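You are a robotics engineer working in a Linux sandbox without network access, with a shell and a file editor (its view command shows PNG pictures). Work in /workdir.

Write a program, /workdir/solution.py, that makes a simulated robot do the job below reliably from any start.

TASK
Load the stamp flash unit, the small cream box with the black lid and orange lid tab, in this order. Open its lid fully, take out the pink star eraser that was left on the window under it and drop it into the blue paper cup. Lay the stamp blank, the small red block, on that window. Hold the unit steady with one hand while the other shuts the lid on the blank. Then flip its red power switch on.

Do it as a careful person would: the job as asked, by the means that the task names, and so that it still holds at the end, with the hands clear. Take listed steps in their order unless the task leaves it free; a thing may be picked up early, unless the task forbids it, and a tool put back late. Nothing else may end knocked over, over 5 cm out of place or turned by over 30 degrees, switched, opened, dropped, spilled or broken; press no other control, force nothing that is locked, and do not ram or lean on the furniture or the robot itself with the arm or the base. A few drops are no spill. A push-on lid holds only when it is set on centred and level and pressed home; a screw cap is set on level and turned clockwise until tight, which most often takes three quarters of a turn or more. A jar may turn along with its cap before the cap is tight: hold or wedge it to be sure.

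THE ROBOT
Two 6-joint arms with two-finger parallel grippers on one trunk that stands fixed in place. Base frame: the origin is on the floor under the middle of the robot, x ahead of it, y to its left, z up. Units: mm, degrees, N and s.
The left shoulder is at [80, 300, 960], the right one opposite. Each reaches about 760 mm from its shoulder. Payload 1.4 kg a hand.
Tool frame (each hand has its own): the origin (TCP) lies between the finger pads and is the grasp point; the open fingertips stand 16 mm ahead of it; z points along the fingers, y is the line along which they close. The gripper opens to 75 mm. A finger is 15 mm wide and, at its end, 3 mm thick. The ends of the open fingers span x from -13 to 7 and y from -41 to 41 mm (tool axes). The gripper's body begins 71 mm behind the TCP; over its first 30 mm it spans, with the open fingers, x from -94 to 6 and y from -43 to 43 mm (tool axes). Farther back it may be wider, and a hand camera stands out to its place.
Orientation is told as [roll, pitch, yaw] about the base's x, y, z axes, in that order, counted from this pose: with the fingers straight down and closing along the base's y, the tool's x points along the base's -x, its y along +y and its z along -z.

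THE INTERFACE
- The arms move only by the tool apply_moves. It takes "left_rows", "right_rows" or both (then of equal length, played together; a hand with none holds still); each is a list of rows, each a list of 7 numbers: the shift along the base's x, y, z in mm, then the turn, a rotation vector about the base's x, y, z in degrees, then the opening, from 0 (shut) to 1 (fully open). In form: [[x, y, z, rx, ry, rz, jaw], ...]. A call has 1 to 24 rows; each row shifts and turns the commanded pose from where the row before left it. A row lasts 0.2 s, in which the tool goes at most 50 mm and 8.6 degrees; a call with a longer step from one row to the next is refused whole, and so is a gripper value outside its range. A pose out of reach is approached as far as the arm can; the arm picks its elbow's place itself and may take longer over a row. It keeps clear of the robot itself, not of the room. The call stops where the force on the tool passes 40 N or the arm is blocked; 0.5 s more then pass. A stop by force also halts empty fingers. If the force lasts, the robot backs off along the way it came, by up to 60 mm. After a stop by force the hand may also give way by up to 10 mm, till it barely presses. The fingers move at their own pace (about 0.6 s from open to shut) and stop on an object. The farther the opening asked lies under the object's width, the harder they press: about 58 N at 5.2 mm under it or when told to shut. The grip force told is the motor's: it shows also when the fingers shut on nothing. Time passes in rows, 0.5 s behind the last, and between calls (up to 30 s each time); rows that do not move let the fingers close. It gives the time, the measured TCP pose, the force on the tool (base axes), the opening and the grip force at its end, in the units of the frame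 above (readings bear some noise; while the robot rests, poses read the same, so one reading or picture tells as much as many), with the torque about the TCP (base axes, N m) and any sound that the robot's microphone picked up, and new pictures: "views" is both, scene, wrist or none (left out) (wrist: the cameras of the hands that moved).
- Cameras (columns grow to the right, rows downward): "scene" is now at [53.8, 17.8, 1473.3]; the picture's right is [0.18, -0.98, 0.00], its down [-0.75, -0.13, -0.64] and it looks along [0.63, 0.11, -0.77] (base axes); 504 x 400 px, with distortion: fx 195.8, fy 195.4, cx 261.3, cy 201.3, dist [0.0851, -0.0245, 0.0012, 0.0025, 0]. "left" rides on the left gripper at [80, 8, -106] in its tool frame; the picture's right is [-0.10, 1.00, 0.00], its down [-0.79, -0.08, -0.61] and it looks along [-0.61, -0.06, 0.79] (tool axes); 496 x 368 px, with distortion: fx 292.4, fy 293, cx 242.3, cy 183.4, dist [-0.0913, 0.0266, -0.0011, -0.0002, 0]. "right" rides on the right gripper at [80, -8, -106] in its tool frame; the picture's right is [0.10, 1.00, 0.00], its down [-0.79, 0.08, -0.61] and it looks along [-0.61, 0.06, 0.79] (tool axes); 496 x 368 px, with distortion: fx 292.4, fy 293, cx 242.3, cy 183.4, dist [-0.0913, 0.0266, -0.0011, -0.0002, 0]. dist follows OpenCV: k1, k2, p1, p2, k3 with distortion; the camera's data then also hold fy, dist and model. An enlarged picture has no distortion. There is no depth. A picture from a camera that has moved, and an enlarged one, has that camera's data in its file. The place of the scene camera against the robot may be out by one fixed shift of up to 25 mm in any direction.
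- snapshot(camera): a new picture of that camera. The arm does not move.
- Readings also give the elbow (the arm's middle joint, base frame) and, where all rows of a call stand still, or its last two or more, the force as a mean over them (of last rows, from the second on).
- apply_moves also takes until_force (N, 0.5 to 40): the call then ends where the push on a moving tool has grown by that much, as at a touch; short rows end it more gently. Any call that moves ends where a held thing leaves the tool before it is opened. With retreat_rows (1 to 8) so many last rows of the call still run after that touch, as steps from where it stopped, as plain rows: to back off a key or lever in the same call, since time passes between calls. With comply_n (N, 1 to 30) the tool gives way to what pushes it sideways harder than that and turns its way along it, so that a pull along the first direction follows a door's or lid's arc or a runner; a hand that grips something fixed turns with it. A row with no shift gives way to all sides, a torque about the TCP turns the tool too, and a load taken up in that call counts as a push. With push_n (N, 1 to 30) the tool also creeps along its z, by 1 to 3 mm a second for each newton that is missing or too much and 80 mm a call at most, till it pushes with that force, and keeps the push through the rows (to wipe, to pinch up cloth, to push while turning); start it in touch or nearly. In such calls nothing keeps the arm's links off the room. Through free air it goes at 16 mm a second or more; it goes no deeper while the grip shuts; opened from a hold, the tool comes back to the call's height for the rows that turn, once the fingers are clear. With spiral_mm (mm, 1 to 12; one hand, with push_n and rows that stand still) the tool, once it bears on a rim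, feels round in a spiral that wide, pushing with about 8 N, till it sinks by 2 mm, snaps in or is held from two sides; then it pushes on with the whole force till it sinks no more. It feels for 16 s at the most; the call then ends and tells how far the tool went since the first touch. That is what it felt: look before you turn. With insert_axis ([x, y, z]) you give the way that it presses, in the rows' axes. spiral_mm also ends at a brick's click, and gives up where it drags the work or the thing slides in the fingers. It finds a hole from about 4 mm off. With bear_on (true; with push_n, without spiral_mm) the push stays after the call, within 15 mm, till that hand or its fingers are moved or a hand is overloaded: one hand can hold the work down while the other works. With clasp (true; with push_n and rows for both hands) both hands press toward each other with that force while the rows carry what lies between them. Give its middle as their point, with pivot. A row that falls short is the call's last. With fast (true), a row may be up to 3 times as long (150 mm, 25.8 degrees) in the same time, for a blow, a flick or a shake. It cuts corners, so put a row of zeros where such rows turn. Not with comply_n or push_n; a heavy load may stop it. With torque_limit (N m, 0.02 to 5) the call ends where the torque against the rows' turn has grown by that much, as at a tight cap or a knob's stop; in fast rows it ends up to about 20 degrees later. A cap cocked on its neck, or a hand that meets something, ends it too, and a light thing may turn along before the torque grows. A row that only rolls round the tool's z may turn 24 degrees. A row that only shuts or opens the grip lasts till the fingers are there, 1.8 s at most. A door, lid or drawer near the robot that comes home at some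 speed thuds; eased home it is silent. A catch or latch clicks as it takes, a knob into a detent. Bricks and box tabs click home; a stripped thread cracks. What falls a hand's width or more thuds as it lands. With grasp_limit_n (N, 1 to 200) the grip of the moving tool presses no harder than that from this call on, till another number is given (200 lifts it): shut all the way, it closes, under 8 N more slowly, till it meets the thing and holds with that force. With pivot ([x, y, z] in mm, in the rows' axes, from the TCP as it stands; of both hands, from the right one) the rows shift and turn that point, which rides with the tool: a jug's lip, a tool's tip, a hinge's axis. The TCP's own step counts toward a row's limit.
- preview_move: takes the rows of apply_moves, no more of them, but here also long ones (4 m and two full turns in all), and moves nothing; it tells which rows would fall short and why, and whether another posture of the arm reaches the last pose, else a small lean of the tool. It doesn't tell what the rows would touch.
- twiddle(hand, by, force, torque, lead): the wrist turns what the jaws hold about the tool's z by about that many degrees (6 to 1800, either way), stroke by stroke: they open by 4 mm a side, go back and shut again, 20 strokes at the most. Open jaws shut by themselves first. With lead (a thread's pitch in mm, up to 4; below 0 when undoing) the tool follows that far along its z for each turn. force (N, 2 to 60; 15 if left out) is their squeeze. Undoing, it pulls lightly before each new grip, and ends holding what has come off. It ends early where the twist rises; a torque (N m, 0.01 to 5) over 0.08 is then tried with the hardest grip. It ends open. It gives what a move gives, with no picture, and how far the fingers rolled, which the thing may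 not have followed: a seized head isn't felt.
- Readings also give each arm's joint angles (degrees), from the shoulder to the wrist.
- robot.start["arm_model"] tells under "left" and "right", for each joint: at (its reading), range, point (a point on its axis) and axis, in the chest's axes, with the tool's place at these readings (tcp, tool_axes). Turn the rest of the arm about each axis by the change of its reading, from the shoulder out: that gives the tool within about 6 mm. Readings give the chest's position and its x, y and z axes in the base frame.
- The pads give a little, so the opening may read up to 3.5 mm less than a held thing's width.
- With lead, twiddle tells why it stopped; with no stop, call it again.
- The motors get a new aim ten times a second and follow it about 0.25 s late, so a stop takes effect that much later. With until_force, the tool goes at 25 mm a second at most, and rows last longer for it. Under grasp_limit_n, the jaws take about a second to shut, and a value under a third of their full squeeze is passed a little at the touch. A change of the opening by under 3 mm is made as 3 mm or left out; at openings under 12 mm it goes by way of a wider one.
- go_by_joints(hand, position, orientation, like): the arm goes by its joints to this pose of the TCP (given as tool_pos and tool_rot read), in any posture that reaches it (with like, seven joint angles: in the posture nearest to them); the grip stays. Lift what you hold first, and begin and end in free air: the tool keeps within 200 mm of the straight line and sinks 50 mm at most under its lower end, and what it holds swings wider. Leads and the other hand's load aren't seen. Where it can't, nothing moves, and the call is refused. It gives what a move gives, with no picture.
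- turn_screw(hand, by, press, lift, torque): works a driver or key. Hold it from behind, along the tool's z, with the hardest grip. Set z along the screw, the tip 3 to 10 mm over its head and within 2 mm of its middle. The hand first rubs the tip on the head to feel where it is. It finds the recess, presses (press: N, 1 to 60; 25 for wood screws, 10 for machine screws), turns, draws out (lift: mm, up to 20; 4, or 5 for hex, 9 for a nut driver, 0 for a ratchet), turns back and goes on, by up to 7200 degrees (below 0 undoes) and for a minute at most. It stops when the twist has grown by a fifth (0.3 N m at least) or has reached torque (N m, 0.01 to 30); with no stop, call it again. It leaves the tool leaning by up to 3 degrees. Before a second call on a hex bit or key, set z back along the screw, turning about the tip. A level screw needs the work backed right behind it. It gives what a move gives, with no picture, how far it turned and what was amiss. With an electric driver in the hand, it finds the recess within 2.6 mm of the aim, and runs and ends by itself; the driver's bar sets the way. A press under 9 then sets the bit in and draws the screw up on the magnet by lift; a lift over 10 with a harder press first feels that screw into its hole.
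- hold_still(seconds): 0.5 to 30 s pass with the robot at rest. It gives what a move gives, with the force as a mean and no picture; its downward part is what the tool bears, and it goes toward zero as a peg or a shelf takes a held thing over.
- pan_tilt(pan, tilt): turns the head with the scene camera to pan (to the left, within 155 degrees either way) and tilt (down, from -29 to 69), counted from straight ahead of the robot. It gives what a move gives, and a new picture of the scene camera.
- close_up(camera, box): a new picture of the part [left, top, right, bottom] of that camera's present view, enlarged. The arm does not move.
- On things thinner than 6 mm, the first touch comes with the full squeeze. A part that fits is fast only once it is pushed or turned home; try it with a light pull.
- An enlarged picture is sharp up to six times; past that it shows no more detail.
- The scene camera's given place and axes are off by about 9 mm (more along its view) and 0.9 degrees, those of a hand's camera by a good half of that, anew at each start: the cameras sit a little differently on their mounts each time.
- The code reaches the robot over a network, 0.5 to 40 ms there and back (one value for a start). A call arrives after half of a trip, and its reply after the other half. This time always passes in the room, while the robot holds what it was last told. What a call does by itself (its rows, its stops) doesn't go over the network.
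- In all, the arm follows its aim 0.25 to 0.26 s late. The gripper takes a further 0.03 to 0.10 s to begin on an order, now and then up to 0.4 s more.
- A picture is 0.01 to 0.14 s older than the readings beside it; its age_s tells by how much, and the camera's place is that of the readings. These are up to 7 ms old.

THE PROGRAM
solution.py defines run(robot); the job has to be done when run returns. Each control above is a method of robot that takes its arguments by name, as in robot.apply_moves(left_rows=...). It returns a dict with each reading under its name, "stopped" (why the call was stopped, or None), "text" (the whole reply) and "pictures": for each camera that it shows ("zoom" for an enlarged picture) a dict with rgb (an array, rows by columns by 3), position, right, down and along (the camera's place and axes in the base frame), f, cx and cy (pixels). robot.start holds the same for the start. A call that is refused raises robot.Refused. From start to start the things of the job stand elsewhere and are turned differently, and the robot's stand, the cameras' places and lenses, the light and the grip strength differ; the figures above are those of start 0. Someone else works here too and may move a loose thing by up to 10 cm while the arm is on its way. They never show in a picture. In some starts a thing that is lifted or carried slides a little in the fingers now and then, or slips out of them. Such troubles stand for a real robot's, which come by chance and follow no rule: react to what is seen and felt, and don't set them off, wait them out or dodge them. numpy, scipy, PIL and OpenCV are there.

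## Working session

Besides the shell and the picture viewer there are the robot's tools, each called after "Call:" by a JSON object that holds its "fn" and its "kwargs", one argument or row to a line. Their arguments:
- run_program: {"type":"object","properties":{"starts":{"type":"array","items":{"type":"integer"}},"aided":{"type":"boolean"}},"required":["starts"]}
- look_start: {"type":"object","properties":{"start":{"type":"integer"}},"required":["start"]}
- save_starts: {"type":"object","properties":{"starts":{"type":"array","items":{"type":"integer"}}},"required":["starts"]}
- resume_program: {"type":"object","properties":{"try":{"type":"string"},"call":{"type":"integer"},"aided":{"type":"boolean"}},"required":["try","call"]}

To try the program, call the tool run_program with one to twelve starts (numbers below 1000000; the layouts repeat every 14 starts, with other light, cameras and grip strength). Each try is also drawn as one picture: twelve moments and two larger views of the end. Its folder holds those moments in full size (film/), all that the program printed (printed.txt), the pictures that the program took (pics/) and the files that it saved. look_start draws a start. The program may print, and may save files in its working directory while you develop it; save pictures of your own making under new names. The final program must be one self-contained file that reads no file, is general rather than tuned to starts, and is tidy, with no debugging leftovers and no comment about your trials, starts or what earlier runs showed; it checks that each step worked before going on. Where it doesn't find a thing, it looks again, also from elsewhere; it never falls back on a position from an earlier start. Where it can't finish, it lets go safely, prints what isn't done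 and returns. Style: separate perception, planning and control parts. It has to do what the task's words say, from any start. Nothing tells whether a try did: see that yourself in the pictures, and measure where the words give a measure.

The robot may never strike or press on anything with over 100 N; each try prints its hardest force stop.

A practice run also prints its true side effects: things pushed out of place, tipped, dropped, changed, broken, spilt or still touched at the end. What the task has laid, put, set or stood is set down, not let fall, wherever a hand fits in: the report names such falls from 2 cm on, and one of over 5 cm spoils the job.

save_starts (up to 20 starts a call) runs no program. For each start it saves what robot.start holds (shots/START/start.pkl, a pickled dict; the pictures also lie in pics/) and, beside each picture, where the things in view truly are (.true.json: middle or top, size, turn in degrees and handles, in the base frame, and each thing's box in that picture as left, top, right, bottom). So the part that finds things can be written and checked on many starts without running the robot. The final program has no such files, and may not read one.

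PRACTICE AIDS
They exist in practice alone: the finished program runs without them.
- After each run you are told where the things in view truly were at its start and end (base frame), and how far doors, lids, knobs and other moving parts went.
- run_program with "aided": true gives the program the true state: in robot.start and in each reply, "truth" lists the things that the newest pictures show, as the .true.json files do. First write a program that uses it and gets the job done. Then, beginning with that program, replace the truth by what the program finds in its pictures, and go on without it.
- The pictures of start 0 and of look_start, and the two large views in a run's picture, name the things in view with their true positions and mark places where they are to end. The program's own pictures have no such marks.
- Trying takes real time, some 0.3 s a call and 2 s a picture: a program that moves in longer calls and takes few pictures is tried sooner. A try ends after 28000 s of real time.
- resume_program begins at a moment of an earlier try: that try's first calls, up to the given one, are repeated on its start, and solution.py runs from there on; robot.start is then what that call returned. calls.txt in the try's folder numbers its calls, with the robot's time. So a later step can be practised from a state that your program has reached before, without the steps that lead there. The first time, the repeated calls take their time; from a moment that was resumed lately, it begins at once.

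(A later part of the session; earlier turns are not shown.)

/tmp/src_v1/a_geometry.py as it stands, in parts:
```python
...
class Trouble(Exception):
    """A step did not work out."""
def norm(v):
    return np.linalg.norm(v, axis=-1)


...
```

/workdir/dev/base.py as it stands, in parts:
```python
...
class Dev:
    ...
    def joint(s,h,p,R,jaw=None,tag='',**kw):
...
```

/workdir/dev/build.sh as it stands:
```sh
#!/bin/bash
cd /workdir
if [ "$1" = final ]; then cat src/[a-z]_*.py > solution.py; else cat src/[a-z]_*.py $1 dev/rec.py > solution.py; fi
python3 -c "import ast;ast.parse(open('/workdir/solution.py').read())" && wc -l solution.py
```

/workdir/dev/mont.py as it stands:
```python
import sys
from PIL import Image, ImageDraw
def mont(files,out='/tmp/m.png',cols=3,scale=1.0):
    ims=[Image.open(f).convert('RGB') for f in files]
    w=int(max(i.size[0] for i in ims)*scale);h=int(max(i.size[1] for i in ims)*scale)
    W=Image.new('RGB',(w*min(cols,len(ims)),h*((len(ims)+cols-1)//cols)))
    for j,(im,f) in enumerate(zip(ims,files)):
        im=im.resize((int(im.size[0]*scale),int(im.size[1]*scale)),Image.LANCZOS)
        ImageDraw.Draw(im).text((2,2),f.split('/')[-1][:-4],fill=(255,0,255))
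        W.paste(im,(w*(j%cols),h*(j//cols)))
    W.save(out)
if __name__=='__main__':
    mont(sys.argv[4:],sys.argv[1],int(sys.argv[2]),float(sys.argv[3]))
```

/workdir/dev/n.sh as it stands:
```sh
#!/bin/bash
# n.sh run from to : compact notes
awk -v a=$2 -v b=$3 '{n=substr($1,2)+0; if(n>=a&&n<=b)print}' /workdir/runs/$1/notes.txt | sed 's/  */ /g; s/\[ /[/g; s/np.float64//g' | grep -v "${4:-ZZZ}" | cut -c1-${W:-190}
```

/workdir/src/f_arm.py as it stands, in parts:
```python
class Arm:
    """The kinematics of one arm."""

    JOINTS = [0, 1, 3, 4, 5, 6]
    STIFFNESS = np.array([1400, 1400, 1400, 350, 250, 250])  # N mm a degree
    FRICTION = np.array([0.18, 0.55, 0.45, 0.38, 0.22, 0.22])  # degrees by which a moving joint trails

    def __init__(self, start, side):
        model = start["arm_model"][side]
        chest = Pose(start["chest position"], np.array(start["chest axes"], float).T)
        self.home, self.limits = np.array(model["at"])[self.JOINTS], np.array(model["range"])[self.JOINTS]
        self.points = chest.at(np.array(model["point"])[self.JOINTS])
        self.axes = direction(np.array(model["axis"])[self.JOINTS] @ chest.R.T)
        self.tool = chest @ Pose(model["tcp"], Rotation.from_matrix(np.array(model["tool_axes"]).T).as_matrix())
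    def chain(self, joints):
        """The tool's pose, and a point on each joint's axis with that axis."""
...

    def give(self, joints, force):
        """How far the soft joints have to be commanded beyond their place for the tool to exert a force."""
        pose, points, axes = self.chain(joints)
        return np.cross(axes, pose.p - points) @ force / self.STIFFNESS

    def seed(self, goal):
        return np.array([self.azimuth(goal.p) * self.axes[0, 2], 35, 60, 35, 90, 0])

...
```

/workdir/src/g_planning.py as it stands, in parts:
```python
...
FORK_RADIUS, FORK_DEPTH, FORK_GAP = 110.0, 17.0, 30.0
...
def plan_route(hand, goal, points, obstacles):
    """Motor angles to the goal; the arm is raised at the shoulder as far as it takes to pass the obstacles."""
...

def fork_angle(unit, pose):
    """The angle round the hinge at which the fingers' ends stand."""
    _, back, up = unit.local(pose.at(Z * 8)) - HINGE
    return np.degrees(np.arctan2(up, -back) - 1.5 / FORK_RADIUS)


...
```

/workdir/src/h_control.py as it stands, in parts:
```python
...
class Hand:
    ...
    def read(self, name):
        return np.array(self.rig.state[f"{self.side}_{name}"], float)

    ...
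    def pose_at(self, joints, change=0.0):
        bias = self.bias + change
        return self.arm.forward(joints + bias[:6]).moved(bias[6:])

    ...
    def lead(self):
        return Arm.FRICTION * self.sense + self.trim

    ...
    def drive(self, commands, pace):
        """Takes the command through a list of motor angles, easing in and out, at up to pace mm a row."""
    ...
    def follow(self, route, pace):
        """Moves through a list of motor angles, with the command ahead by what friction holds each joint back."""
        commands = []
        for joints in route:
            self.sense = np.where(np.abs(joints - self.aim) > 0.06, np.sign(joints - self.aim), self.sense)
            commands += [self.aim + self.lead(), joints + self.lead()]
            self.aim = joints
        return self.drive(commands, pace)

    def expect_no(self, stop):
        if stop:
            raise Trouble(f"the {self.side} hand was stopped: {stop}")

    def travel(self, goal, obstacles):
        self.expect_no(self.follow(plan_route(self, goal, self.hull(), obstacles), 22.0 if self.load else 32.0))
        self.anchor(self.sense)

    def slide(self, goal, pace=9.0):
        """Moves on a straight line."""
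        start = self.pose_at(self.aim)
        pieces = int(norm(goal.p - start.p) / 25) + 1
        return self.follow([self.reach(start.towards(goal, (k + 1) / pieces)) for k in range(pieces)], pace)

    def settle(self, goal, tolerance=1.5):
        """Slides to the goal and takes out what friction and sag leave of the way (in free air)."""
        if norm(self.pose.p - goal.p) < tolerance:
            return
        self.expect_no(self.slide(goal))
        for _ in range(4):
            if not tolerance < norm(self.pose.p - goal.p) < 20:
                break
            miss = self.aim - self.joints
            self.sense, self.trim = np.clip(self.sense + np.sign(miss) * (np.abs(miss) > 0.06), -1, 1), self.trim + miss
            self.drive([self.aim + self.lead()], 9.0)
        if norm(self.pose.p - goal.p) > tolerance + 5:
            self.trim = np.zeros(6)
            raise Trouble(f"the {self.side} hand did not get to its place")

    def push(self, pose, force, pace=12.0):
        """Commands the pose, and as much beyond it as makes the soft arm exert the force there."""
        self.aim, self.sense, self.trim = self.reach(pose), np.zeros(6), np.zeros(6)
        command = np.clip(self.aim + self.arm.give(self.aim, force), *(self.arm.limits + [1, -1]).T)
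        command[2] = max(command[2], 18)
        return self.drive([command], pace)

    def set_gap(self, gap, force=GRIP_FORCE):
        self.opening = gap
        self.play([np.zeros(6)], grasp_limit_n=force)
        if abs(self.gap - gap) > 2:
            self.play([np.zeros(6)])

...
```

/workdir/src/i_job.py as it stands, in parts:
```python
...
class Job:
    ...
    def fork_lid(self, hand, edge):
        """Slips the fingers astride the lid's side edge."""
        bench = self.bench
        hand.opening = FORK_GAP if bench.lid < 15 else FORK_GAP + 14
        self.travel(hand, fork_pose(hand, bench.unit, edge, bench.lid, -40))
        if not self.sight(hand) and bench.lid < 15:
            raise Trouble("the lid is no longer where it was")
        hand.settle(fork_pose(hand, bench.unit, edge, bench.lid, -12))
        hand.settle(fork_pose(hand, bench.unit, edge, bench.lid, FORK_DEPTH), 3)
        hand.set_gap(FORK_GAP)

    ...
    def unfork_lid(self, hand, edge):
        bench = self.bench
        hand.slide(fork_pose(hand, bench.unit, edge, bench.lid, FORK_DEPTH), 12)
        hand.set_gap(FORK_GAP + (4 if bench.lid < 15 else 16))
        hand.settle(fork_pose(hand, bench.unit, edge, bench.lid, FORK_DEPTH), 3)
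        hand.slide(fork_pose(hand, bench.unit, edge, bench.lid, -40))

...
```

View /tmp/a.png

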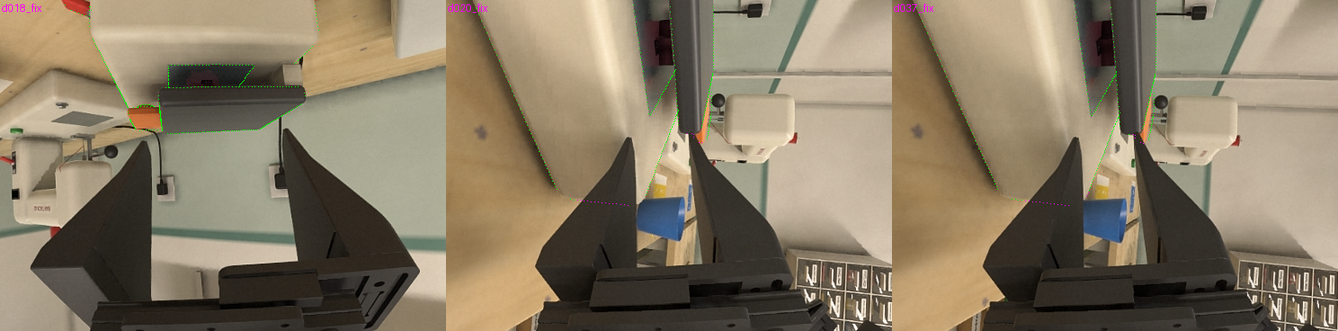

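```bash
cd /workdir; cat > dev/ed.py <<'E'
S={}
def edit(p):
    S['p']='/workdir/'+p; S['s']=open(S['p']).read()
def save(): open(S['p'],'w').write(S['s'])
def rep(a,b):
    assert S['s'].count(a)==1,(a,S['s'].count(a)); S['s']=S['s'].replace(a,b); save()
def between(a,b,new):
    s=S['s']; assert s.count(a)==1,(a,s.count(a)); i=s.index(a); j=s.index(b,i); S['s']=s[:i]+new+s[j:]; save()
E
cd dev; python3 - <<'E'
from ed import *
edit('src/f_arm.py')
rep("[0.18, 0.55, 0.45, 0.38, 0.22, 0.22]","[0.18, 0.6, 0.38, 0.22, 0.15, 0.2]")
between('    def give(self','    def seed','''    def levers(self, joints):
        """How far the tool moves for a radian of each joint."""
        pose, points, axes = self.chain(joints)
        return np.cross(axes, pose.p - points)

    def give(self, joints, force):
        """How far the soft joints have to be commanded beyond their place for the tool to exert a force."""
        return self.levers(joints) @ force / self.STIFFNESS

    def wrist_turn(self, joints, shift):
        """The bend of the wrist that comes nearest to shifting the tool so, above all in height."""
        weights = np.array([1, 1, 2])
        bend = np.linalg.lstsq((self.levers(joints)[3:5] * weights).T, shift * weights, rcond=None)[0]
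        return np.r_[0, 0, 0, np.clip(np.degrees(bend), -3, 3), 0]

''')
edit('src/h_control.py')
rep("self.sense = np.where(np.abs(joints - self.aim) > 0.06, np.sign(joints - self.aim), self.sense)","self.sense = np.clip(self.sense + (joints - self.aim) / 0.15, -1, 1)")
between('    def settle(','    def push','''    def settle(self, goal, tolerance=1.2):
        """Slides to the goal and takes out what is left of the way (in free air).

        Friction makes a large joint jump when it turns back, so these only go on; the wrist does the rest.
        """
        self.expect_no(self.slide(goal))
        for _ in range(3):
            joints = self.joints
            change = (self.aim - joints) * ((self.aim - joints) * self.sense > 0) * [1, 1, 1, 0, 0, 0]
            change += self.arm.wrist_turn(joints, goal.p - self.pose_at(joints + change).p)
            if not tolerance < norm(self.pose_at(joints + change).p - self.pose.p) < 20:
                break
            self.trim = self.trim + change
            self.drive([self.aim + self.lead()], 9.0)
        if norm(self.pose.p - goal.p) > tolerance + 8:
            self.trim = np.zeros(6)
            raise Trouble(f"the {self.side} hand did not get to its place")

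''')
rep('''        self.expect_no(self.follow(plan_route(''','''        self.trim = np.zeros(6)
        self.expect_no(self.follow(plan_route(''')
edit('src/i_job.py')
rep("hand.opening = FORK_GAP if bench.lid < 15 else FORK_GAP + 14","hand.opening = loose_fork_gap(bench.lid)")
rep("hand.set_gap(FORK_GAP + (4 if bench.lid < 15 else 16))","hand.set_gap(loose_fork_gap(bench.lid))")
edit('src/g_planning.py')
rep('''def fork_angle(''','''def loose_fork_gap(angle):
    """The opening that slips on and off the lid; when it is shut, the body leaves less room under it."""
    return FORK_GAP + (7 if angle < 15 else 16)


def fork_angle(''')
E
cd ..; dev/build.sh; for s in 0 1 3 6; do grep -h "!\|FAIL\|lever\|False" runs/010_start$s/notes.txt | cut -c1-150; done; dev/n.sh 010_start1 55 200 "gap \|travel\|push\|bear\|fit_unit\|grasp" | cut -c1-175; grep bear runs/010_start1/notes.txt | awk 'NR%4==1'
```

```text
1648 solution.py
[54]   thing eraser False [496.  172.  879.4]
[55]   thing eraser False [368.  580.  879.4]
[56]   thing eraser False [368.  516.  879.4]
[143]    ! {'heard': 'thud'}
[158]   lever True -25.41 [np.float64(0.88), np.float64(0.79), np.float64(0.0)]
[182]    ! {'stopped': 'stopped in row 1 (right hand): the held thing left the tool; the commanded pose is now the measured one', 'heard': 'click', 's
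[191]   lever True 22.09 [np.float64(0.71), np.float64(0.75), np.float64(0.67)]
[80]   pink False
[147]    ! {'heard': 'thud'}
[162]   lever True -23.25 [np.float64(0.79), np.float64(0.83), np.float64(0.04)]
[174]    ! {'stopped': 'stopped in row 1 (right hand): the held thing left the tool; the commanded pose is now the measured one', 'stopped in row 1 (r
[179]    ! {'heard': 'click'}
[186]   lever True 22.61 [np.float64(0.04), np.float64(0.71), np.float64(0.71)]
[66]   fix left FAIL [  39.6 -220.6  142.8] d [0. 0. 0.] [0. 0. 0.] x [0. 0. 0. 0.] share 0.00 
[81]   pink False
[83]   thing cup False [ 612.8 -146.5  880.2]
[158]   lever True -23.97 [np.float64(0.83), np.float64(0.83), np.float64(0.08)]
[175]    ! {'stopped': 'stopped in row 4 (right hand): the held thing left the tool; the commanded pose is now the measured one', 'stopped in row 4 (r
[177]    ! {'heard': 'click'}
[184]   lever True 24.15 [np.float64(0.0), np.float64(0.5), np.float64(0.67)]
[26]    ! {'stopped': 'stopped in row 7 (left hand): the force on the tool passed its limit at 40 N (the readings are from after the stop); the comman
[125]   pink False
[207]   lever True -22.93 [np.float64(0.79), np.float64(0.83), np.float64(0.04)]
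[225]    ! {'stopped': 'stopped in row 1 (right hand): the held thing left the tool; the commanded pose is now the measured one', 'stopped in row 1 (r
[228]    ! {'heard': 'click'}
[235]   lever True 24.43 [np.float64(0.04), np.float64(0.67), np.float64(0.71)]
[56] fix right OK [-70. -160. 174.6] d [8.4 -14.7 1. ] [0.2 0.8 -0.3] x [0. 0. 0. 0.] share 0.96 bod134/141 but16/16 dis36/36 lev10/12 lid53/53 pla28/29 tab0/0 win83/88
[57] settle right [-9.1 -15.7 156.5] err [-1. -1.1 3. ] [-0.3 -0.2 0.2] n 0
[58] fix right OK [-11.4 -16.4 156.9] d [-1.4 0.3 -2.6] [0.2 0.1 -0. ] x [0.3 0.5 0.7 0.1] share 0.95 bod53/61 but9/9 era45/50 lid93/93 tab3/3 win63/64
[59] settle right [-5. -6.6 124.5] err [2.7 -0.6 0.1] [-0. -0.1 -0.1] n 1
[60] fix right OK [-5.4 -5.4 125. ] d [-3.1 1.8 0.3] [-0.1 0.1 0.2] x [0. 1. 0.5 -0.8] share 0.93 bod47/60 but15/16 era45/50 lid63/63 tab0/0 win78/78
[64] settle right [-1. 1.5 102.5] err [-0.3 0.5 0.3] [-0. 0. -0.1] n 4
[68] == drop_in_cup 0 t 96.90
[70] hold [-1.1 -0.2 -1.1 -1.4] share 0.83 era110/133
[70] fix right OK [80.1 -244.6 145. ] d [-0.7 -0.4 0.6] [0.2 0.1 -0. ] x [0.1 -1.4 0.2 0.1] share 0.85 bod40/69 but21/23 cup54/55 dis6/7 lid53/53 tab9/9 win32/36
[72] settle right [89.5 -236.3 99.8] err [-0.2 -0.2 -0.8] [0. -0.1 0.3] n 2
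[73] hold [-1.8 0.2 2.5 0.1] share 0.88 era119/136
[73] fix right OK [89.9 -236.8 99.6] d [0.5 -0.2 0.7] [0. -0.1 -0.1] x [-0.1 -0.4 -0.1 -0.1] share 0.85 bod27/54 but22/23 cup73/73 dis4/4 lid45/45 tab7/7 win25/34
[77] == eraser_is_in_cup 0 t 112.70
[79] thing cup True [569.8 -344. 881. ] u [93. -233.8 0. ] 2 0
[80] pink False
[82] thing cup True [567.1 -342. 881. ] u [89.7 -234.2 0. ] -2 0
[84] pink True
[84] == lay_blank 0 t 123.20
[84] == open_lid 0 t 123.20
[87] thing blank True [579.3 89.6 881. ] u [-205.9 80.8 0. ] 90 0
[87] == take 0 t 123.20
[89] fix left OK [-157.9 -31.8 176.2] d [2. -0.4 0.1] [-0.3 -0.3 0.4] x [0.1 0. 0. 0. ] share 0.91 bod89/99 but18/23 lev8/9 lid62/63 pla1/11 tab0/0 win90/90
[91] settle left [-219.2 67.4 80.9] err [0.6 -0.7 2.1] [0.1 -0.1 0.1] n 1
[92] fix left OK [-216.6 65.1 84.3] d [1.9 -1.6 1.3] [-0.4 -0.4 -0.1] x [0. 1.6 -1.3 -0.1] share 0.82 bla36/36 bla11/14 bod45/56 lid0/0 tab0/0 win42/57
[93] settle left [-211.5 73.2 48.9] err [-1. -1.5 0.6] [0. 0.3 0.3] n 1
[94] fix left OK [-211.7 70.8 49.5] d [0.8 -0.9 0.1] [-0.1 -0. -0. ] x [0. 0.4 0.8 -0.1] share 0.85 bla36/36 bla12/14 bod32/33 lid0/0 win0/11
[96] settle left [-206.9 79. 26.9] err [0.4 0.5 -0.5] [0.3 -0.2 -0.1] n 2
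[100] == set_down 0 t 145.50
[103] hold [-1.8 0.3 5.3 6.8] share 0.96 bla51/51 bla21/24
[103] fix left OK [-17. 3.9 124.8] d [-2.2 4.7 -11. ] [0.7 0.8 0.2] x [0.4 0. 0. 0. ] share 0.66 bod0/21 lid48/52 tab0/0
[106] settle left [-13.6 2. 105.7] err [1. -0.3 -0.2] [-0.2 -0.3 0.1] n 3
[114] thing blank True [668.7 -107.8 961. ] u [-3.3 3.7 80. ] 53 0
[114] == shut_lid 0 t 171.80
[117] fix left OK [-161.6 -31.7 179.1] d [-0. -0.3 6.9] [-0.2 -0.6 0. ] x [0.1 0. 0. 0. ] share 0.90 bod85/93 but20/23 lev9/10 lid61/64 pla0/11 tab0/0 win71/73
[117] == fork_lid 0 t 177.70
[119] fix left OK [-118.5 104.1 209.9] d [0.3 -1.3 -1.5] [0.6 -0.3 -2.3] x [-0.4 0. 0. 0. ] share 0.97 lid69/70 tab2/3
[122] settle left [-92. 102.5 218.1] err [0.5 0.3 1.3] [-0.1 -0.2 0.2] n 3
[123] settle left [-63. 102.5 218.1] err [0.3 -0. -1. ] [-0. 0.2 0. ] n 1
[126] fix right OK [-75.9 -145.5 174.7] d [3.1 -0.4 0.5] [-0.2 -0.4 -0. ] x [0.1 0. 0. 0. ] share 0.97 bod132/141 but23/23 dis36/36 lev12/12 lid56/56 pla28/29 tab0/0 win76/78
[128] fix right OK [-48.9 -97. 119.4] d [-1.2 0.5 -2.8] [0.2 0.5 0.1] x [1. 0. 0. 0.] share 0.64 bod48/99 but21/22 dis18/18 lid75/83 pla16/16 tab23/23 win15/79
[131] settle right [-48.5 -85.8 96.6] err [1.3 0.1 0.5] [-0. -0.4 -0.2] n 2
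[132] == swing_lid 0 t 204.60
[147] ! {'heard': 'thud'}
[150] == unfork_lid 0 t 239.80
[152] settle left [-63. -25. 113.2] err [-0.5 -1.7 0.4] [0.7 0.8 -0.5] n 0
[160] == switch_on 0 t 261.50
[162] lever True -23.25 [(0.79), (0.83), (0.04)]
[164] thing cup True [569.7 -344. 881. ] u [93.2 -233.7 0. ] -1 0
[166] fix right OK [-76.5 -145. 176.7] d [1. 0.1 2.2] [-0.2 -0.4 -0.1] x [-0.2 0. 0. 0. ] share 0.90 bod113/123 but22/23 dis36/36 lev10/11 lid71/91 pla28/29 tab28/35 win48/49
[168] fix right OK [-67.1 -151. 74.9] d [-0.3 -0.6 -0.2] [0.2 -0.1 0.1] x [0.3 0. 0. 0. ] share 0.71 bod56/81 dis18/22 lev12/12 lid35/52 pla27/27 tab4/15 win23/36
[169] settle right [-69. -128.3 66.6] err [-0.9 0.6 0.2] [0.1 0.1 0.1] n 1
[170] fix right OK [-67.9 -128.4 66.5] d [1.9 -0.8 -0.4] [-0.2 0. -0.2] x [-0. 0. 0. 0.] share 0.77 bod58/82 dis14/23 lev12/12 lid18/20 pla27/27 tab5/12 win30/37
[172] settle right [-69. -102.3 56.1] err [0.4 0.4 -0.5] [-0. -0. -0.1] n 2
[174] ! {'stopped': 'stopped in row 1 (right hand): the held thing left the tool; the commanded pose is now the measured one', 'stopped in row 1 (right hand)': 'the held thing
[179] ! {'heard': 'click'}
[186] lever True 22.61 [(0.04), (0.71), (0.71)]
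[186] PRINT Done: the eraser is in the cup, the blank lies under the shut lid, and the unit is on.
[132]   bear [-1.6 -0.4  6. ] [ 0.1 -0.2 -2.4]
[136]   bear [-0.3  0.6  5.1] [ 0.2 -0.1 -2.4]
[140]   bear [-1.3  0.2  5.8] [ 0.3 -0.1 -2.5]
[144]   bear [-0.8  0.   5.3] [ 0.3  0.2 -2.4]
[148]   bear [-1.1 -0.6  5.4] [ 0.4  0.2 -2.4]
```

```bash
cd /workdir; dev/n.sh 010_start0 50 58 | cut -c1-150;  dev/n.sh 010_start3 62 85 "gap " | cut -c1-175; dev/n.sh 010_start1 140 150 "bear" | cut -c1-150; dev/n.sh 010_start3 138 146 "bear" | cut -c1-150; python3 dev/mont.py /tmp/a.png 3 0.9 runs/010_start1/d103_fix.png runs/010_start3/d066_fix.png runs/010_start3/d07[0-9]_fix.png runs/010_start1/d070_fix.png runs/010_start1/d082_cup.png runs/010_start1/d114_blank.png
```

```text
[50] fit_unit True [674.7 119.1 879.4] -43.93 lid 99.49 -24.00 share 0.97 bod124/124 but18/18 dis28/28 lev10/10 lid83/86 pla22/22 tab30/32 win66/72
[52] thing cup True [512.5 -121.4 879.4] u [50. -285.7 0. ] -2 0
[54] thing eraser False [496. 172. 879.4]
[55] thing eraser False [368. 580. 879.4]
[56] thing eraser False [368. 516. 879.4]
[57] thing eraser True [629.1 106.8 959.4] u [-24.3 -40.5 80. ] 40 0
[57] grasp left tilt 50.00 w 34.00 rel 55
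[57] == take 0 t 71.50
[57] grasp left tilt 50.00 w 34.00 rel 55
[58] travel left err [-2.2 -0.5 -0.5]
[64] == drop_in_cup 0 t 92.00
[65] travel left err [0.5 0.8 -1.1]
[66] hold [-4.5 1.7 5.6 -0.7] share 0.94 era77/82
[66] fix left FAIL [39.6 -220.6 142.8] d [0. 0. 0.] [0. 0. 0.] x [0. 0. 0. 0.] share 0.00 
[68] thing cup True [613.6 -146.7 880.2] u [55.7 -220. 0. ] -3 0
[69] travel left err [1.8 -0.5 -11.5]
[70] hold [-0.6 -0.2 0.9 0.5] share 0.94 era78/83
[70] fix left OK [34.8 -222.1 126.7] d [-0.2 0.7 -3. ] [0.2 0.4 0. ] x [0. -0.6 -0.8 0. ] share 1.00 bod6/6 cup54/54
[72] settle left [47.6 -223.2 95.6] err [-1. -0.5 -0.6] [-0.2 0.1 0. ] n 2
[73] hold [-0.4 0. 0.6 -0.4] share 0.92 era79/86
[73] fix left OK [47.1 -224.8 96. ] d [0.4 -1.1 1. ] [-0.2 -0.2 -0.1] x [0. -0.1 0.1 0.1] share 0.94 bod11/12 cup48/51
[77] travel left err [1. -0.4 7. ]
[78] == eraser_is_in_cup 0 t 114.20
[80] thing cup True [612.8 -146.5 880.2] u [54.9 -220.4 0. ] -2 0
[81] pink False
[82] travel right err [0.4 -1.1 -1.1]
[83] thing cup False [612.8 -146.5 880.2]
[84] travel right err [-0.7 0.4 0.8]
[85] pink True
[85] == lay_blank 0 t 125.80
[85] == open_lid 0 t 125.80
[140] push left F [0. 0. 0.] lag [-6.4 13. 6.6] rot [-0.1 0.2 2.5] ft [-2.8 0.4 2. ] ang 52.0 gap 30.00
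[141] push left F [0. 0. 0.] lag [-7.1 15.1 11.1] rot [-0.2 0.2 3. ] ft [-2.6 0.5 0.8] ang 47.3 gap 30.00
[142] push left F [0. 0. 0.] lag [-7.6 12.8 12.7] rot [-0. 0.3 3. ] ft [-5.3 0.1 2.5] ang 39.9 gap 30.00
[143] push left F [0. 0. 0.] lag [-8.2 10.3 13.4] rot [-0.3 0.6 2.5] ft [-7.4 -1.2 2.5] ang 32.2 gap 29.90
[144] push left F [0. 0. 0.] lag [-4.1 2.5 1.8] rot [-0.7 1.9 0.2] ft [-1.1 0.1 0.5] ang 17.5 gap 30.20
[145] push left F [0. 0. 0.] lag [-3.6 2.8 3. ] rot [-0.7 1.8 0.1] ft [-5.7 -1.5 1.3] ang 11.1 gap 30.20
[146] push left F [0. 0. 0.] lag [-2.3 1.2 4.8] rot [-0.7 1.5 0.4] ft [-0.1 -0.6 0.5] ang 4.8 gap 30.20
[147] ! {'heard': 'thud'}
[147] push left F [0. -0. -0.5] lag [-0.8 -0.5 10.6] rot [-0.5 0.7 0. ] ft [0.3 0.4 1.2] ang 2.4 gap 30.00
[148] push left F [0. -0.1 -2.4] lag [-2. -2. 2.1] rot [-0.5 1.3 -0.4] ft [-1.6 -1.1 2.1] ang -2.0 gap 30.20
[149] push left F [-0. 0.2 -4.4] lag [-2.1 -1.2 0.9] rot [-0.5 1.1 -0.4] ft [-0.8 -0.4 4. ] ang -2.6 gap 30.30
[150] push left F [-0. 0.3 -6.3] lag [-1.1 -1. 0.2] rot [-0.4 0.7 -0.3] ft [-4.1 -1.1 4.6] ang -2.9 gap 30.40
[150] == unfork_lid 0 t 239.80
[138] push left F [0. 0. 0.] lag [-6.9 14.4 2.2] rot [-0.5 0.3 2.2] ft [-2.7 1.4 2.1] ang 35.3 gap 30.20
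[139] push left F [0. 0. 0.] lag [-3.2 3.7 -3. ] rot [-1. 1.2 0.7] ft [-0.6 0.4 1.6] ang 22.2 gap 30.20
[140] push left F [0. 0. 0.] lag [-3.1 2.6 -4.8] rot [-1.2 1.5 0.8] ft [0.6 1. 0.8] ang 13.7 gap 30.20
[141] push left F [0. 0. 0.] lag [-2.5 1.9 -3.1] rot [-1.3 1.1 0.8] ft [0.4 0.1 1.5] ang 7.3 gap 30.20
[142] push left F [0. 0. 0.] lag [-1.3 1.7 1.3] rot [-0.8 0.6 0.7] ft [-0.2 -1.3 1.9] ang 2.6 gap 30.20
[143] push left F [0. -0. -0.6] lag [0.2 -0.5 2. ] rot [-0.7 0.5 0.3] ft [-0.3 0.4 2. ] ang -2.0 gap 30.20
[144] push left F [-0. 0.1 -2.5] lag [0.4 -0.4 0.9] rot [-0.3 0.1 0.1] ft [-0. -1. 4.3] ang -2.5 gap 30.30
[145] push left F [0. 0.2 -4.5] lag [0.1 -0.3 -0.2] rot [-0.1 -0.1 0.1] ft [-1.2 -1.5 3.9] ang -3.1 gap 30.40
[145] == unfork_lid 0 t 233.10
```

View /tmp/a.png

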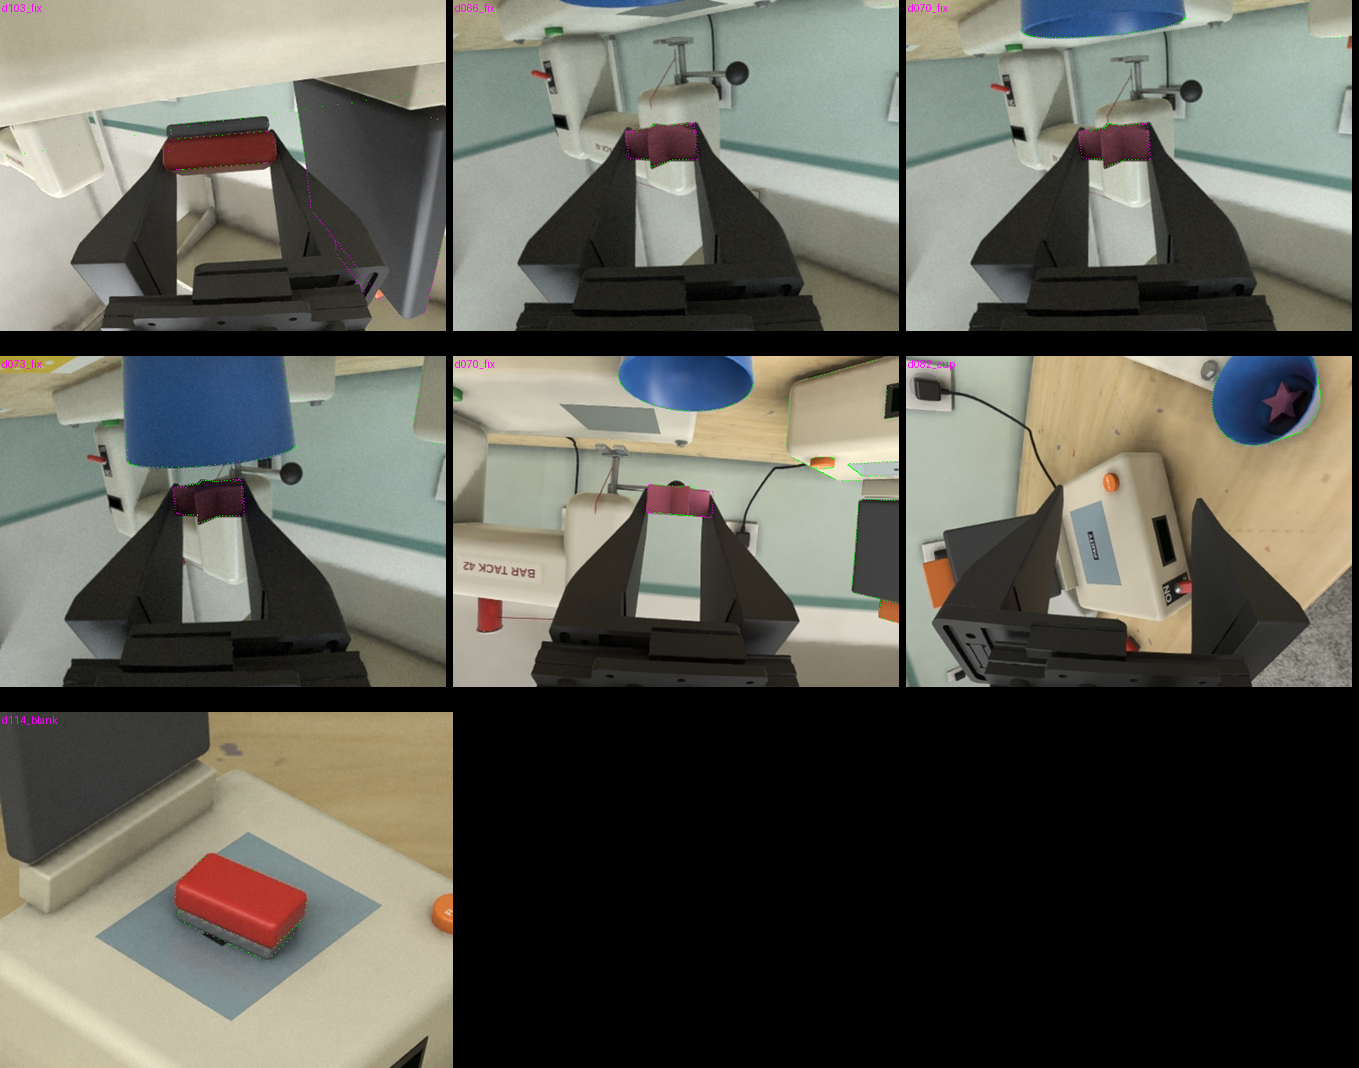

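```bash
cd /workdir; ls; wc -l src/*.py; cat src/a_geometry.py src/b_shapes.py
```

```text
dev
pics
runs
shots
solution.py
src
start0
   90 src/a_geometry.py
  191 src/b_shapes.py
  185 src/c_fitting.py
  159 src/d_finding.py
   65 src/f_arm.py
  240 src/g_planning.py
  283 src/h_control.py
  361 src/i_job.py
 1574 total
"""Loads the stamp flash unit: lid up, eraser into the cup, blank onto the window, lid down, power on.

The scene camera finds the things on the bench. Each hand finds out where it truly is by fitting a model
of the unit to its own camera's picture. Lengths are in mm, angles in degrees.
"""
import copy
import itertools
from collections import namedtuple

import cv2
import numpy as np
from scipy.ndimage import map_coordinates
from scipy.spatial import cKDTree
from scipy.spatial.transform import Rotation

# ======================================================================================================
# Geometry
# ======================================================================================================

X, Y, Z = np.eye(3)
FINGERS_DOWN = np.diag([-1.0, 1.0, -1.0])
SIDES = {"left": 1, "right": -1}


class Trouble(Exception):
    """A step did not work out."""


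def norm(v):
    return np.linalg.norm(v, axis=-1)


def direction(v):
    return v / np.maximum(norm(v), 1e-9)[..., None]


def turn(vector):
    """Rotation matrix of a rotation vector."""
    return cv2.Rodrigues(np.radians(np.asarray(vector, float)))[0]


def turn_between(start, end):
    """Rotation vector that takes one orientation into another."""
    return Rotation.from_matrix(end @ start.T).as_rotvec(degrees=True)


def heading(v):
    return np.degrees(np.arctan2(v[1], v[0]))


def wrap(angle, period=360.0):
    return (angle + period / 2) % period - period / 2


def pointing(azimuth, tilt):
    """Tool orientation with level jaws, the fingers raised from straight down by tilt towards azimuth."""
    return turn(Z * azimuth) @ turn(-Y * tilt) @ FINGERS_DOWN


class Pose:
    """A place p and an orientation R."""

    def __init__(self, p=(0, 0, 0), R=np.eye(3)):
        self.p, self.R = np.array(p, float), np.array(R, float)

    def __matmul__(self, other):
        return Pose(self.p + self.R @ other.p, self.R @ other.R)

    def at(self, points):
        """Points of this frame, in the outer frame."""
        return np.asarray(points, float) @ self.R.T + self.p

    def local(self, points):
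        """Points of the outer frame, in this frame."""
        return (np.asarray(points, float) - self.p) @ self.R

    def inverse(self):
        return Pose(-self.R.T @ self.p, self.R.T)

    def moved(self, shift, rotation=(0, 0, 0)):
        return Pose(self.p + shift, turn(rotation) @ self.R)

    def towards(self, other, share):
        return self.moved((other.p - self.p) * share, turn_between(self.R, other.R) * share)

    @property
    def yaw(self):
        return heading(self.R[:, 0])


# ======================================================================================================
# Shapes of the things. A part's shade names the picture channel in which it stands out.
# ======================================================================================================


class Box:
    """A box with rounded edges."""

    def __init__(self, name, frame, low, high, rounding=0.0, shade=None):
        low, high = np.array(low, float), np.array(high, float)
        self.name, self.shade, self.rounding = name, shade, rounding
        self.pose, self.half = Pose(frame.at((low + high) / 2), frame.R), (high - low) / 2

    def outline(self, eye, step):
        """Points of the silhouette as seen from eye, with outward normals and tangents (own frame)."""
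        core, found = np.maximum(self.half - self.rounding, 0), []
        for k, a, b in itertools.product(range(3), (-1, 1), (-1, 1)):
            i, j = (k + 1) % 3, (k + 2) % 3
            away = np.array([a * eye[i] - core[i], b * eye[j] - core[j]])
            if core[k] < 1.2 or norm(away) <= self.rounding:
                continue
            for side in (-1, 1):
                angle = np.arctan2(away[1], away[0]) + side * np.arccos(self.rounding / norm(away))
                if min(np.cos(angle), np.sin(angle)) < 0:
                    continue
                normal, corner = np.zeros(3), np.zeros(3)
                normal[[i, j]], corner[[i, j]] = (a * np.cos(angle), b * np.sin(angle)), (a * core[i], b * core[j])
                corner, along = corner + self.rounding * normal, np.eye(3)[k] * max(core[k] - 1, 1)
                found.append(along_edge(corner - along, corner + along, normal, step))
        return found

    def hides(self, eye, points):
        start, ray = self.pose.local(eye), (points - eye) @ self.pose.R + 1e-9
        half = self.half - 0.3 * self.rounding - 0.05
        a, b = (-half - start) / ray, (half - start) / ray
        enter, leave = np.minimum(a, b).max(1), np.maximum(a, b).min(1)
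        return (enter < leave) & (enter < 0.999) & (leave > 0)

    def distance(self, points):
        over = np.abs(self.pose.local(points)) - (self.half - self.rounding)
        return norm(np.maximum(over, 0)) + np.minimum(over.max(-1), 0) - self.rounding


class Cone(Box):
    """An upright cylinder or cut-off cone."""

    def __init__(self, name, frame, foot, height, radii, shade=None):
        half = np.array([max(radii), max(radii), 0])
        super().__init__(name, frame, foot - half, foot + half + Z * height, 0.0, shade)
        self.radii = radii

    def outline(self, eye, step):
        angles = np.linspace(0, 2 * np.pi, max(16, int(9 * self.half[0] / step)), endpoint=False)
        out = np.c_[np.cos(angles), np.sin(angles), 0 * angles]
        foot, top = out * self.radii[0] - Z * self.half[2], out * self.radii[1] + Z * self.half[2]
        wall = direction(np.cross(np.cross(Z, out), top - foot))
        facing, found = ((eye - foot) * wall).sum(1) > 0, []
        for ring, cap_faces in ((foot, eye[2] < -self.half[2]), (top, eye[2] > self.half[2])):
            on = facing != cap_faces
            tangents = np.cross(Z, out[on])
            normals = direction(np.cross(tangents, ring[on] - eye))
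            found.append((ring[on], normals * np.sign((normals * ring[on]).sum(1))[:, None], tangents))
        if self.half[2] > 10:
            for k in np.flatnonzero(facing != np.roll(facing, 1)):
                found.append(along_edge((foot[k] + foot[k - 1]) / 2, (top[k] + top[k - 1]) / 2, wall[k], step))
        return found

    def distance(self, points):
        own = self.pose.local(points)
        radius = np.interp(own[..., 2], [-self.half[2], self.half[2]], self.radii)
        over = np.stack([norm(own[..., :2]) - radius, np.abs(own[..., 2]) - self.half[2]], -1)
        return norm(np.maximum(over, 0)) + np.minimum(over.max(-1), 0)


class Star(Box):
    """A flat five-pointed star with one point along its x."""

    def __init__(self, name, frame, outer, inner, height, shade):
        super().__init__(name, frame, (-outer, -outer, 0), (outer, outer, height), 0.0, shade)
        angles = np.radians(np.arange(10) * 36)
        self.corners = np.c_[np.cos(angles), np.sin(angles), 0 * angles] * np.tile([outer, inner], 5)[:, None]

    def covers(self, own):
        """Whether points of its own frame lie in the star."""
        radius, angle = norm(own[..., :2]), np.abs(wrap(np.arctan2(own[..., 1], own[..., 0]), 0.4 * np.pi))
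        outward = np.cross(self.corners[1] - self.corners[0], Z)
        within = radius * (np.cos(angle) * outward[0] + np.sin(angle) * outward[1]) < self.corners[0] @ outward
        return within & (np.abs(own[..., 2]) < self.half[2])

    def outline(self, eye, step):
        up, edges = Z * self.half[2], []
        for a, b in zip(self.corners, np.roll(self.corners, -1, 0)):
            edges += [(a + up, b + up), (a - up, b - up)]
        found = []
        for a, b in edges + [(corner - up, corner + up) for corner in self.corners[::2]]:
            across = direction(np.cross(b - a, a - eye))
            points, normals, tangents = along_edge(a, b, across, step / 2)
            sights = points[:, None] + direction(points - eye)[:, None] * np.arange(-36, 36, 0.7)[:, None]
            ahead, behind = (self.covers(sights + side * across).any(1) for side in (1, -1))
            on = ahead != behind
            found.append((points[on], (normals * np.where(behind, 1, -1)[:, None])[on], tangents[on]))
        return found

    def hides(self, eye, points):
        own = self.pose.local(points)
        sights = own[:, None] + direction(self.pose.local(eye) - own)[:, None] * np.arange(1, 160, 2.5)[:, None]
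        return self.covers(sights).any(1)


class Finger:
    """The outline of one finger as the hand's own camera sees it (tool frame)."""

    name, shade, pose = "finger", "dark", Pose()
    OUTER = [(6.5, 0.6, 16), (6.5, 1.9, 16), (6.5, 2.2, 14), (6.5, 6.5, -10.5), (6.5, 23.6, -52)]
    INNER = [(-8.4, -0.85, 11), (-39.1, 1.1, -22)]
    SHADOW = [(6.5, 0, 16), (6.5, 2, 16), (6.5, 6.5, -11), (6.5, 24, -52), (6.5, 24, -72), (-70, 0, -72),
              (-60, 0, -42), (-6, -1, 14)]

    def __init__(self, side, gap):
        self.place = lambda points: (np.array(points, float) + Y * gap / 2) * [1, side, 1]

    def outline(self, eye, step):
        outer, inside, found = self.place(self.OUTER), self.place((6.5, 1, -20)), []
        for a, b in (outer[0:2], outer[2:4], outer[3:5], self.place(self.INNER)):
            normal = direction(np.cross(b - a, a - eye))
            found.append(along_edge(a, b, -normal * np.sign(normal @ (inside - a)), step))
        return found

    def hides(self, eye, points):
        return np.zeros(len(points), bool)


def along_edge(a, b, normal, step):
    count = max(2, int(norm(b - a) / step))
    points = a + np.outer((np.arange(count) + 0.5) / count, b - a)
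    return points, np.tile(normal, (count, 1)), np.tile(direction(b - a), (count, 1))


# The unit's frame: origin on the bench under its middle, x along the hinge, y to its back.
UNIT_TOP = 80.0
WINDOW = np.array([0.0, 5.0, UNIT_TOP])
WINDOW_HALF = np.array([54.8, 39.7])
TAB = np.array([0.0, -59.0, 120.0])
HINGE = np.array([0.0, 85.0, 110.0])
SWITCH = np.array([-70.0, -90.0, 42.0])
LID_HALF_WIDTH, LID_THICKNESS, LID_OPEN = 64.2, 16.0, 100.0
LEVER_OFF, LEVER_ON = -24.0, 24.0
BOLD_PARTS = ("lid", "tab", "button", "display", "plate", "lever")
CUP_RADIUS, CUP_HEIGHT = 37.4, 70.0


def lid_frame(unit, angle):
    return unit @ Pose(HINGE, turn(-X * angle))


def lever_frame(unit, angle):
    return unit @ Pose(SWITCH, turn(-X * angle))


def unit_parts(unit, lid_angle, lever_angle):
    lid, lever = lid_frame(unit, lid_angle), lever_frame(unit, lever_angle)
    return [Box("body", unit, (-100, -90, 5.5), (100, 90, UNIT_TOP), 10, "pale"),
            Box("lid", lid, (-LID_HALF_WIDTH, -129.5, -6.6), (LID_HALF_WIDTH, 4, 9.5), 4, "dark"),
            Box("tab", lid, (-28.6, -159, -1), (28.6, -130, 10.5), 2, "orange"),
            Box("hinge", unit, (-60, 75, UNIT_TOP), (60, 91, 100), 1),
            Box("window", unit, WINDOW - [*WINDOW_HALF, 0], WINDOW + [*WINDOW_HALF, 0.3], 0, "dark"),
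            Cone("button", unit, np.array([70, -64, UNIT_TOP]), 7.2, (10.3, 10.3), "orange"),
            Box("display", unit, (-38.6, -90.8, 33.3), (18.2, -90, 57.7), 0, "dark"),
            Box("plate", unit, (-82.5, -90.5, 17.5), (-57.5, -90, 66.8), 0, "dark"),
            Box("lever", lever, (-7, -27, -2.7), (7, -5, 2.7), 2, "red")]


def blank_parts(frame):
    return [Box("blank", frame, (-26.2, -15.3, 7.5), (26.2, 15.3, 23), 3, "red"),
            Box("blank foot", frame, (-24.3, -13.8, 0), (24.3, 13.8, 8), 1.5, "dark")]


def eraser_parts(frame):
    return [Star("eraser", frame, 18.7, 8.6, 13.5, "pink")]


def cup_parts(frame):
    return [Cone("cup", frame, np.zeros(3), CUP_HEIGHT, (28, CUP_RADIUS), "blue")]


def blinds(parts):
    """The same parts, only hiding what lies behind them."""
    parts = [copy.copy(part) for part in parts]
    for part in parts:
        part.shade = None
    return parts
```

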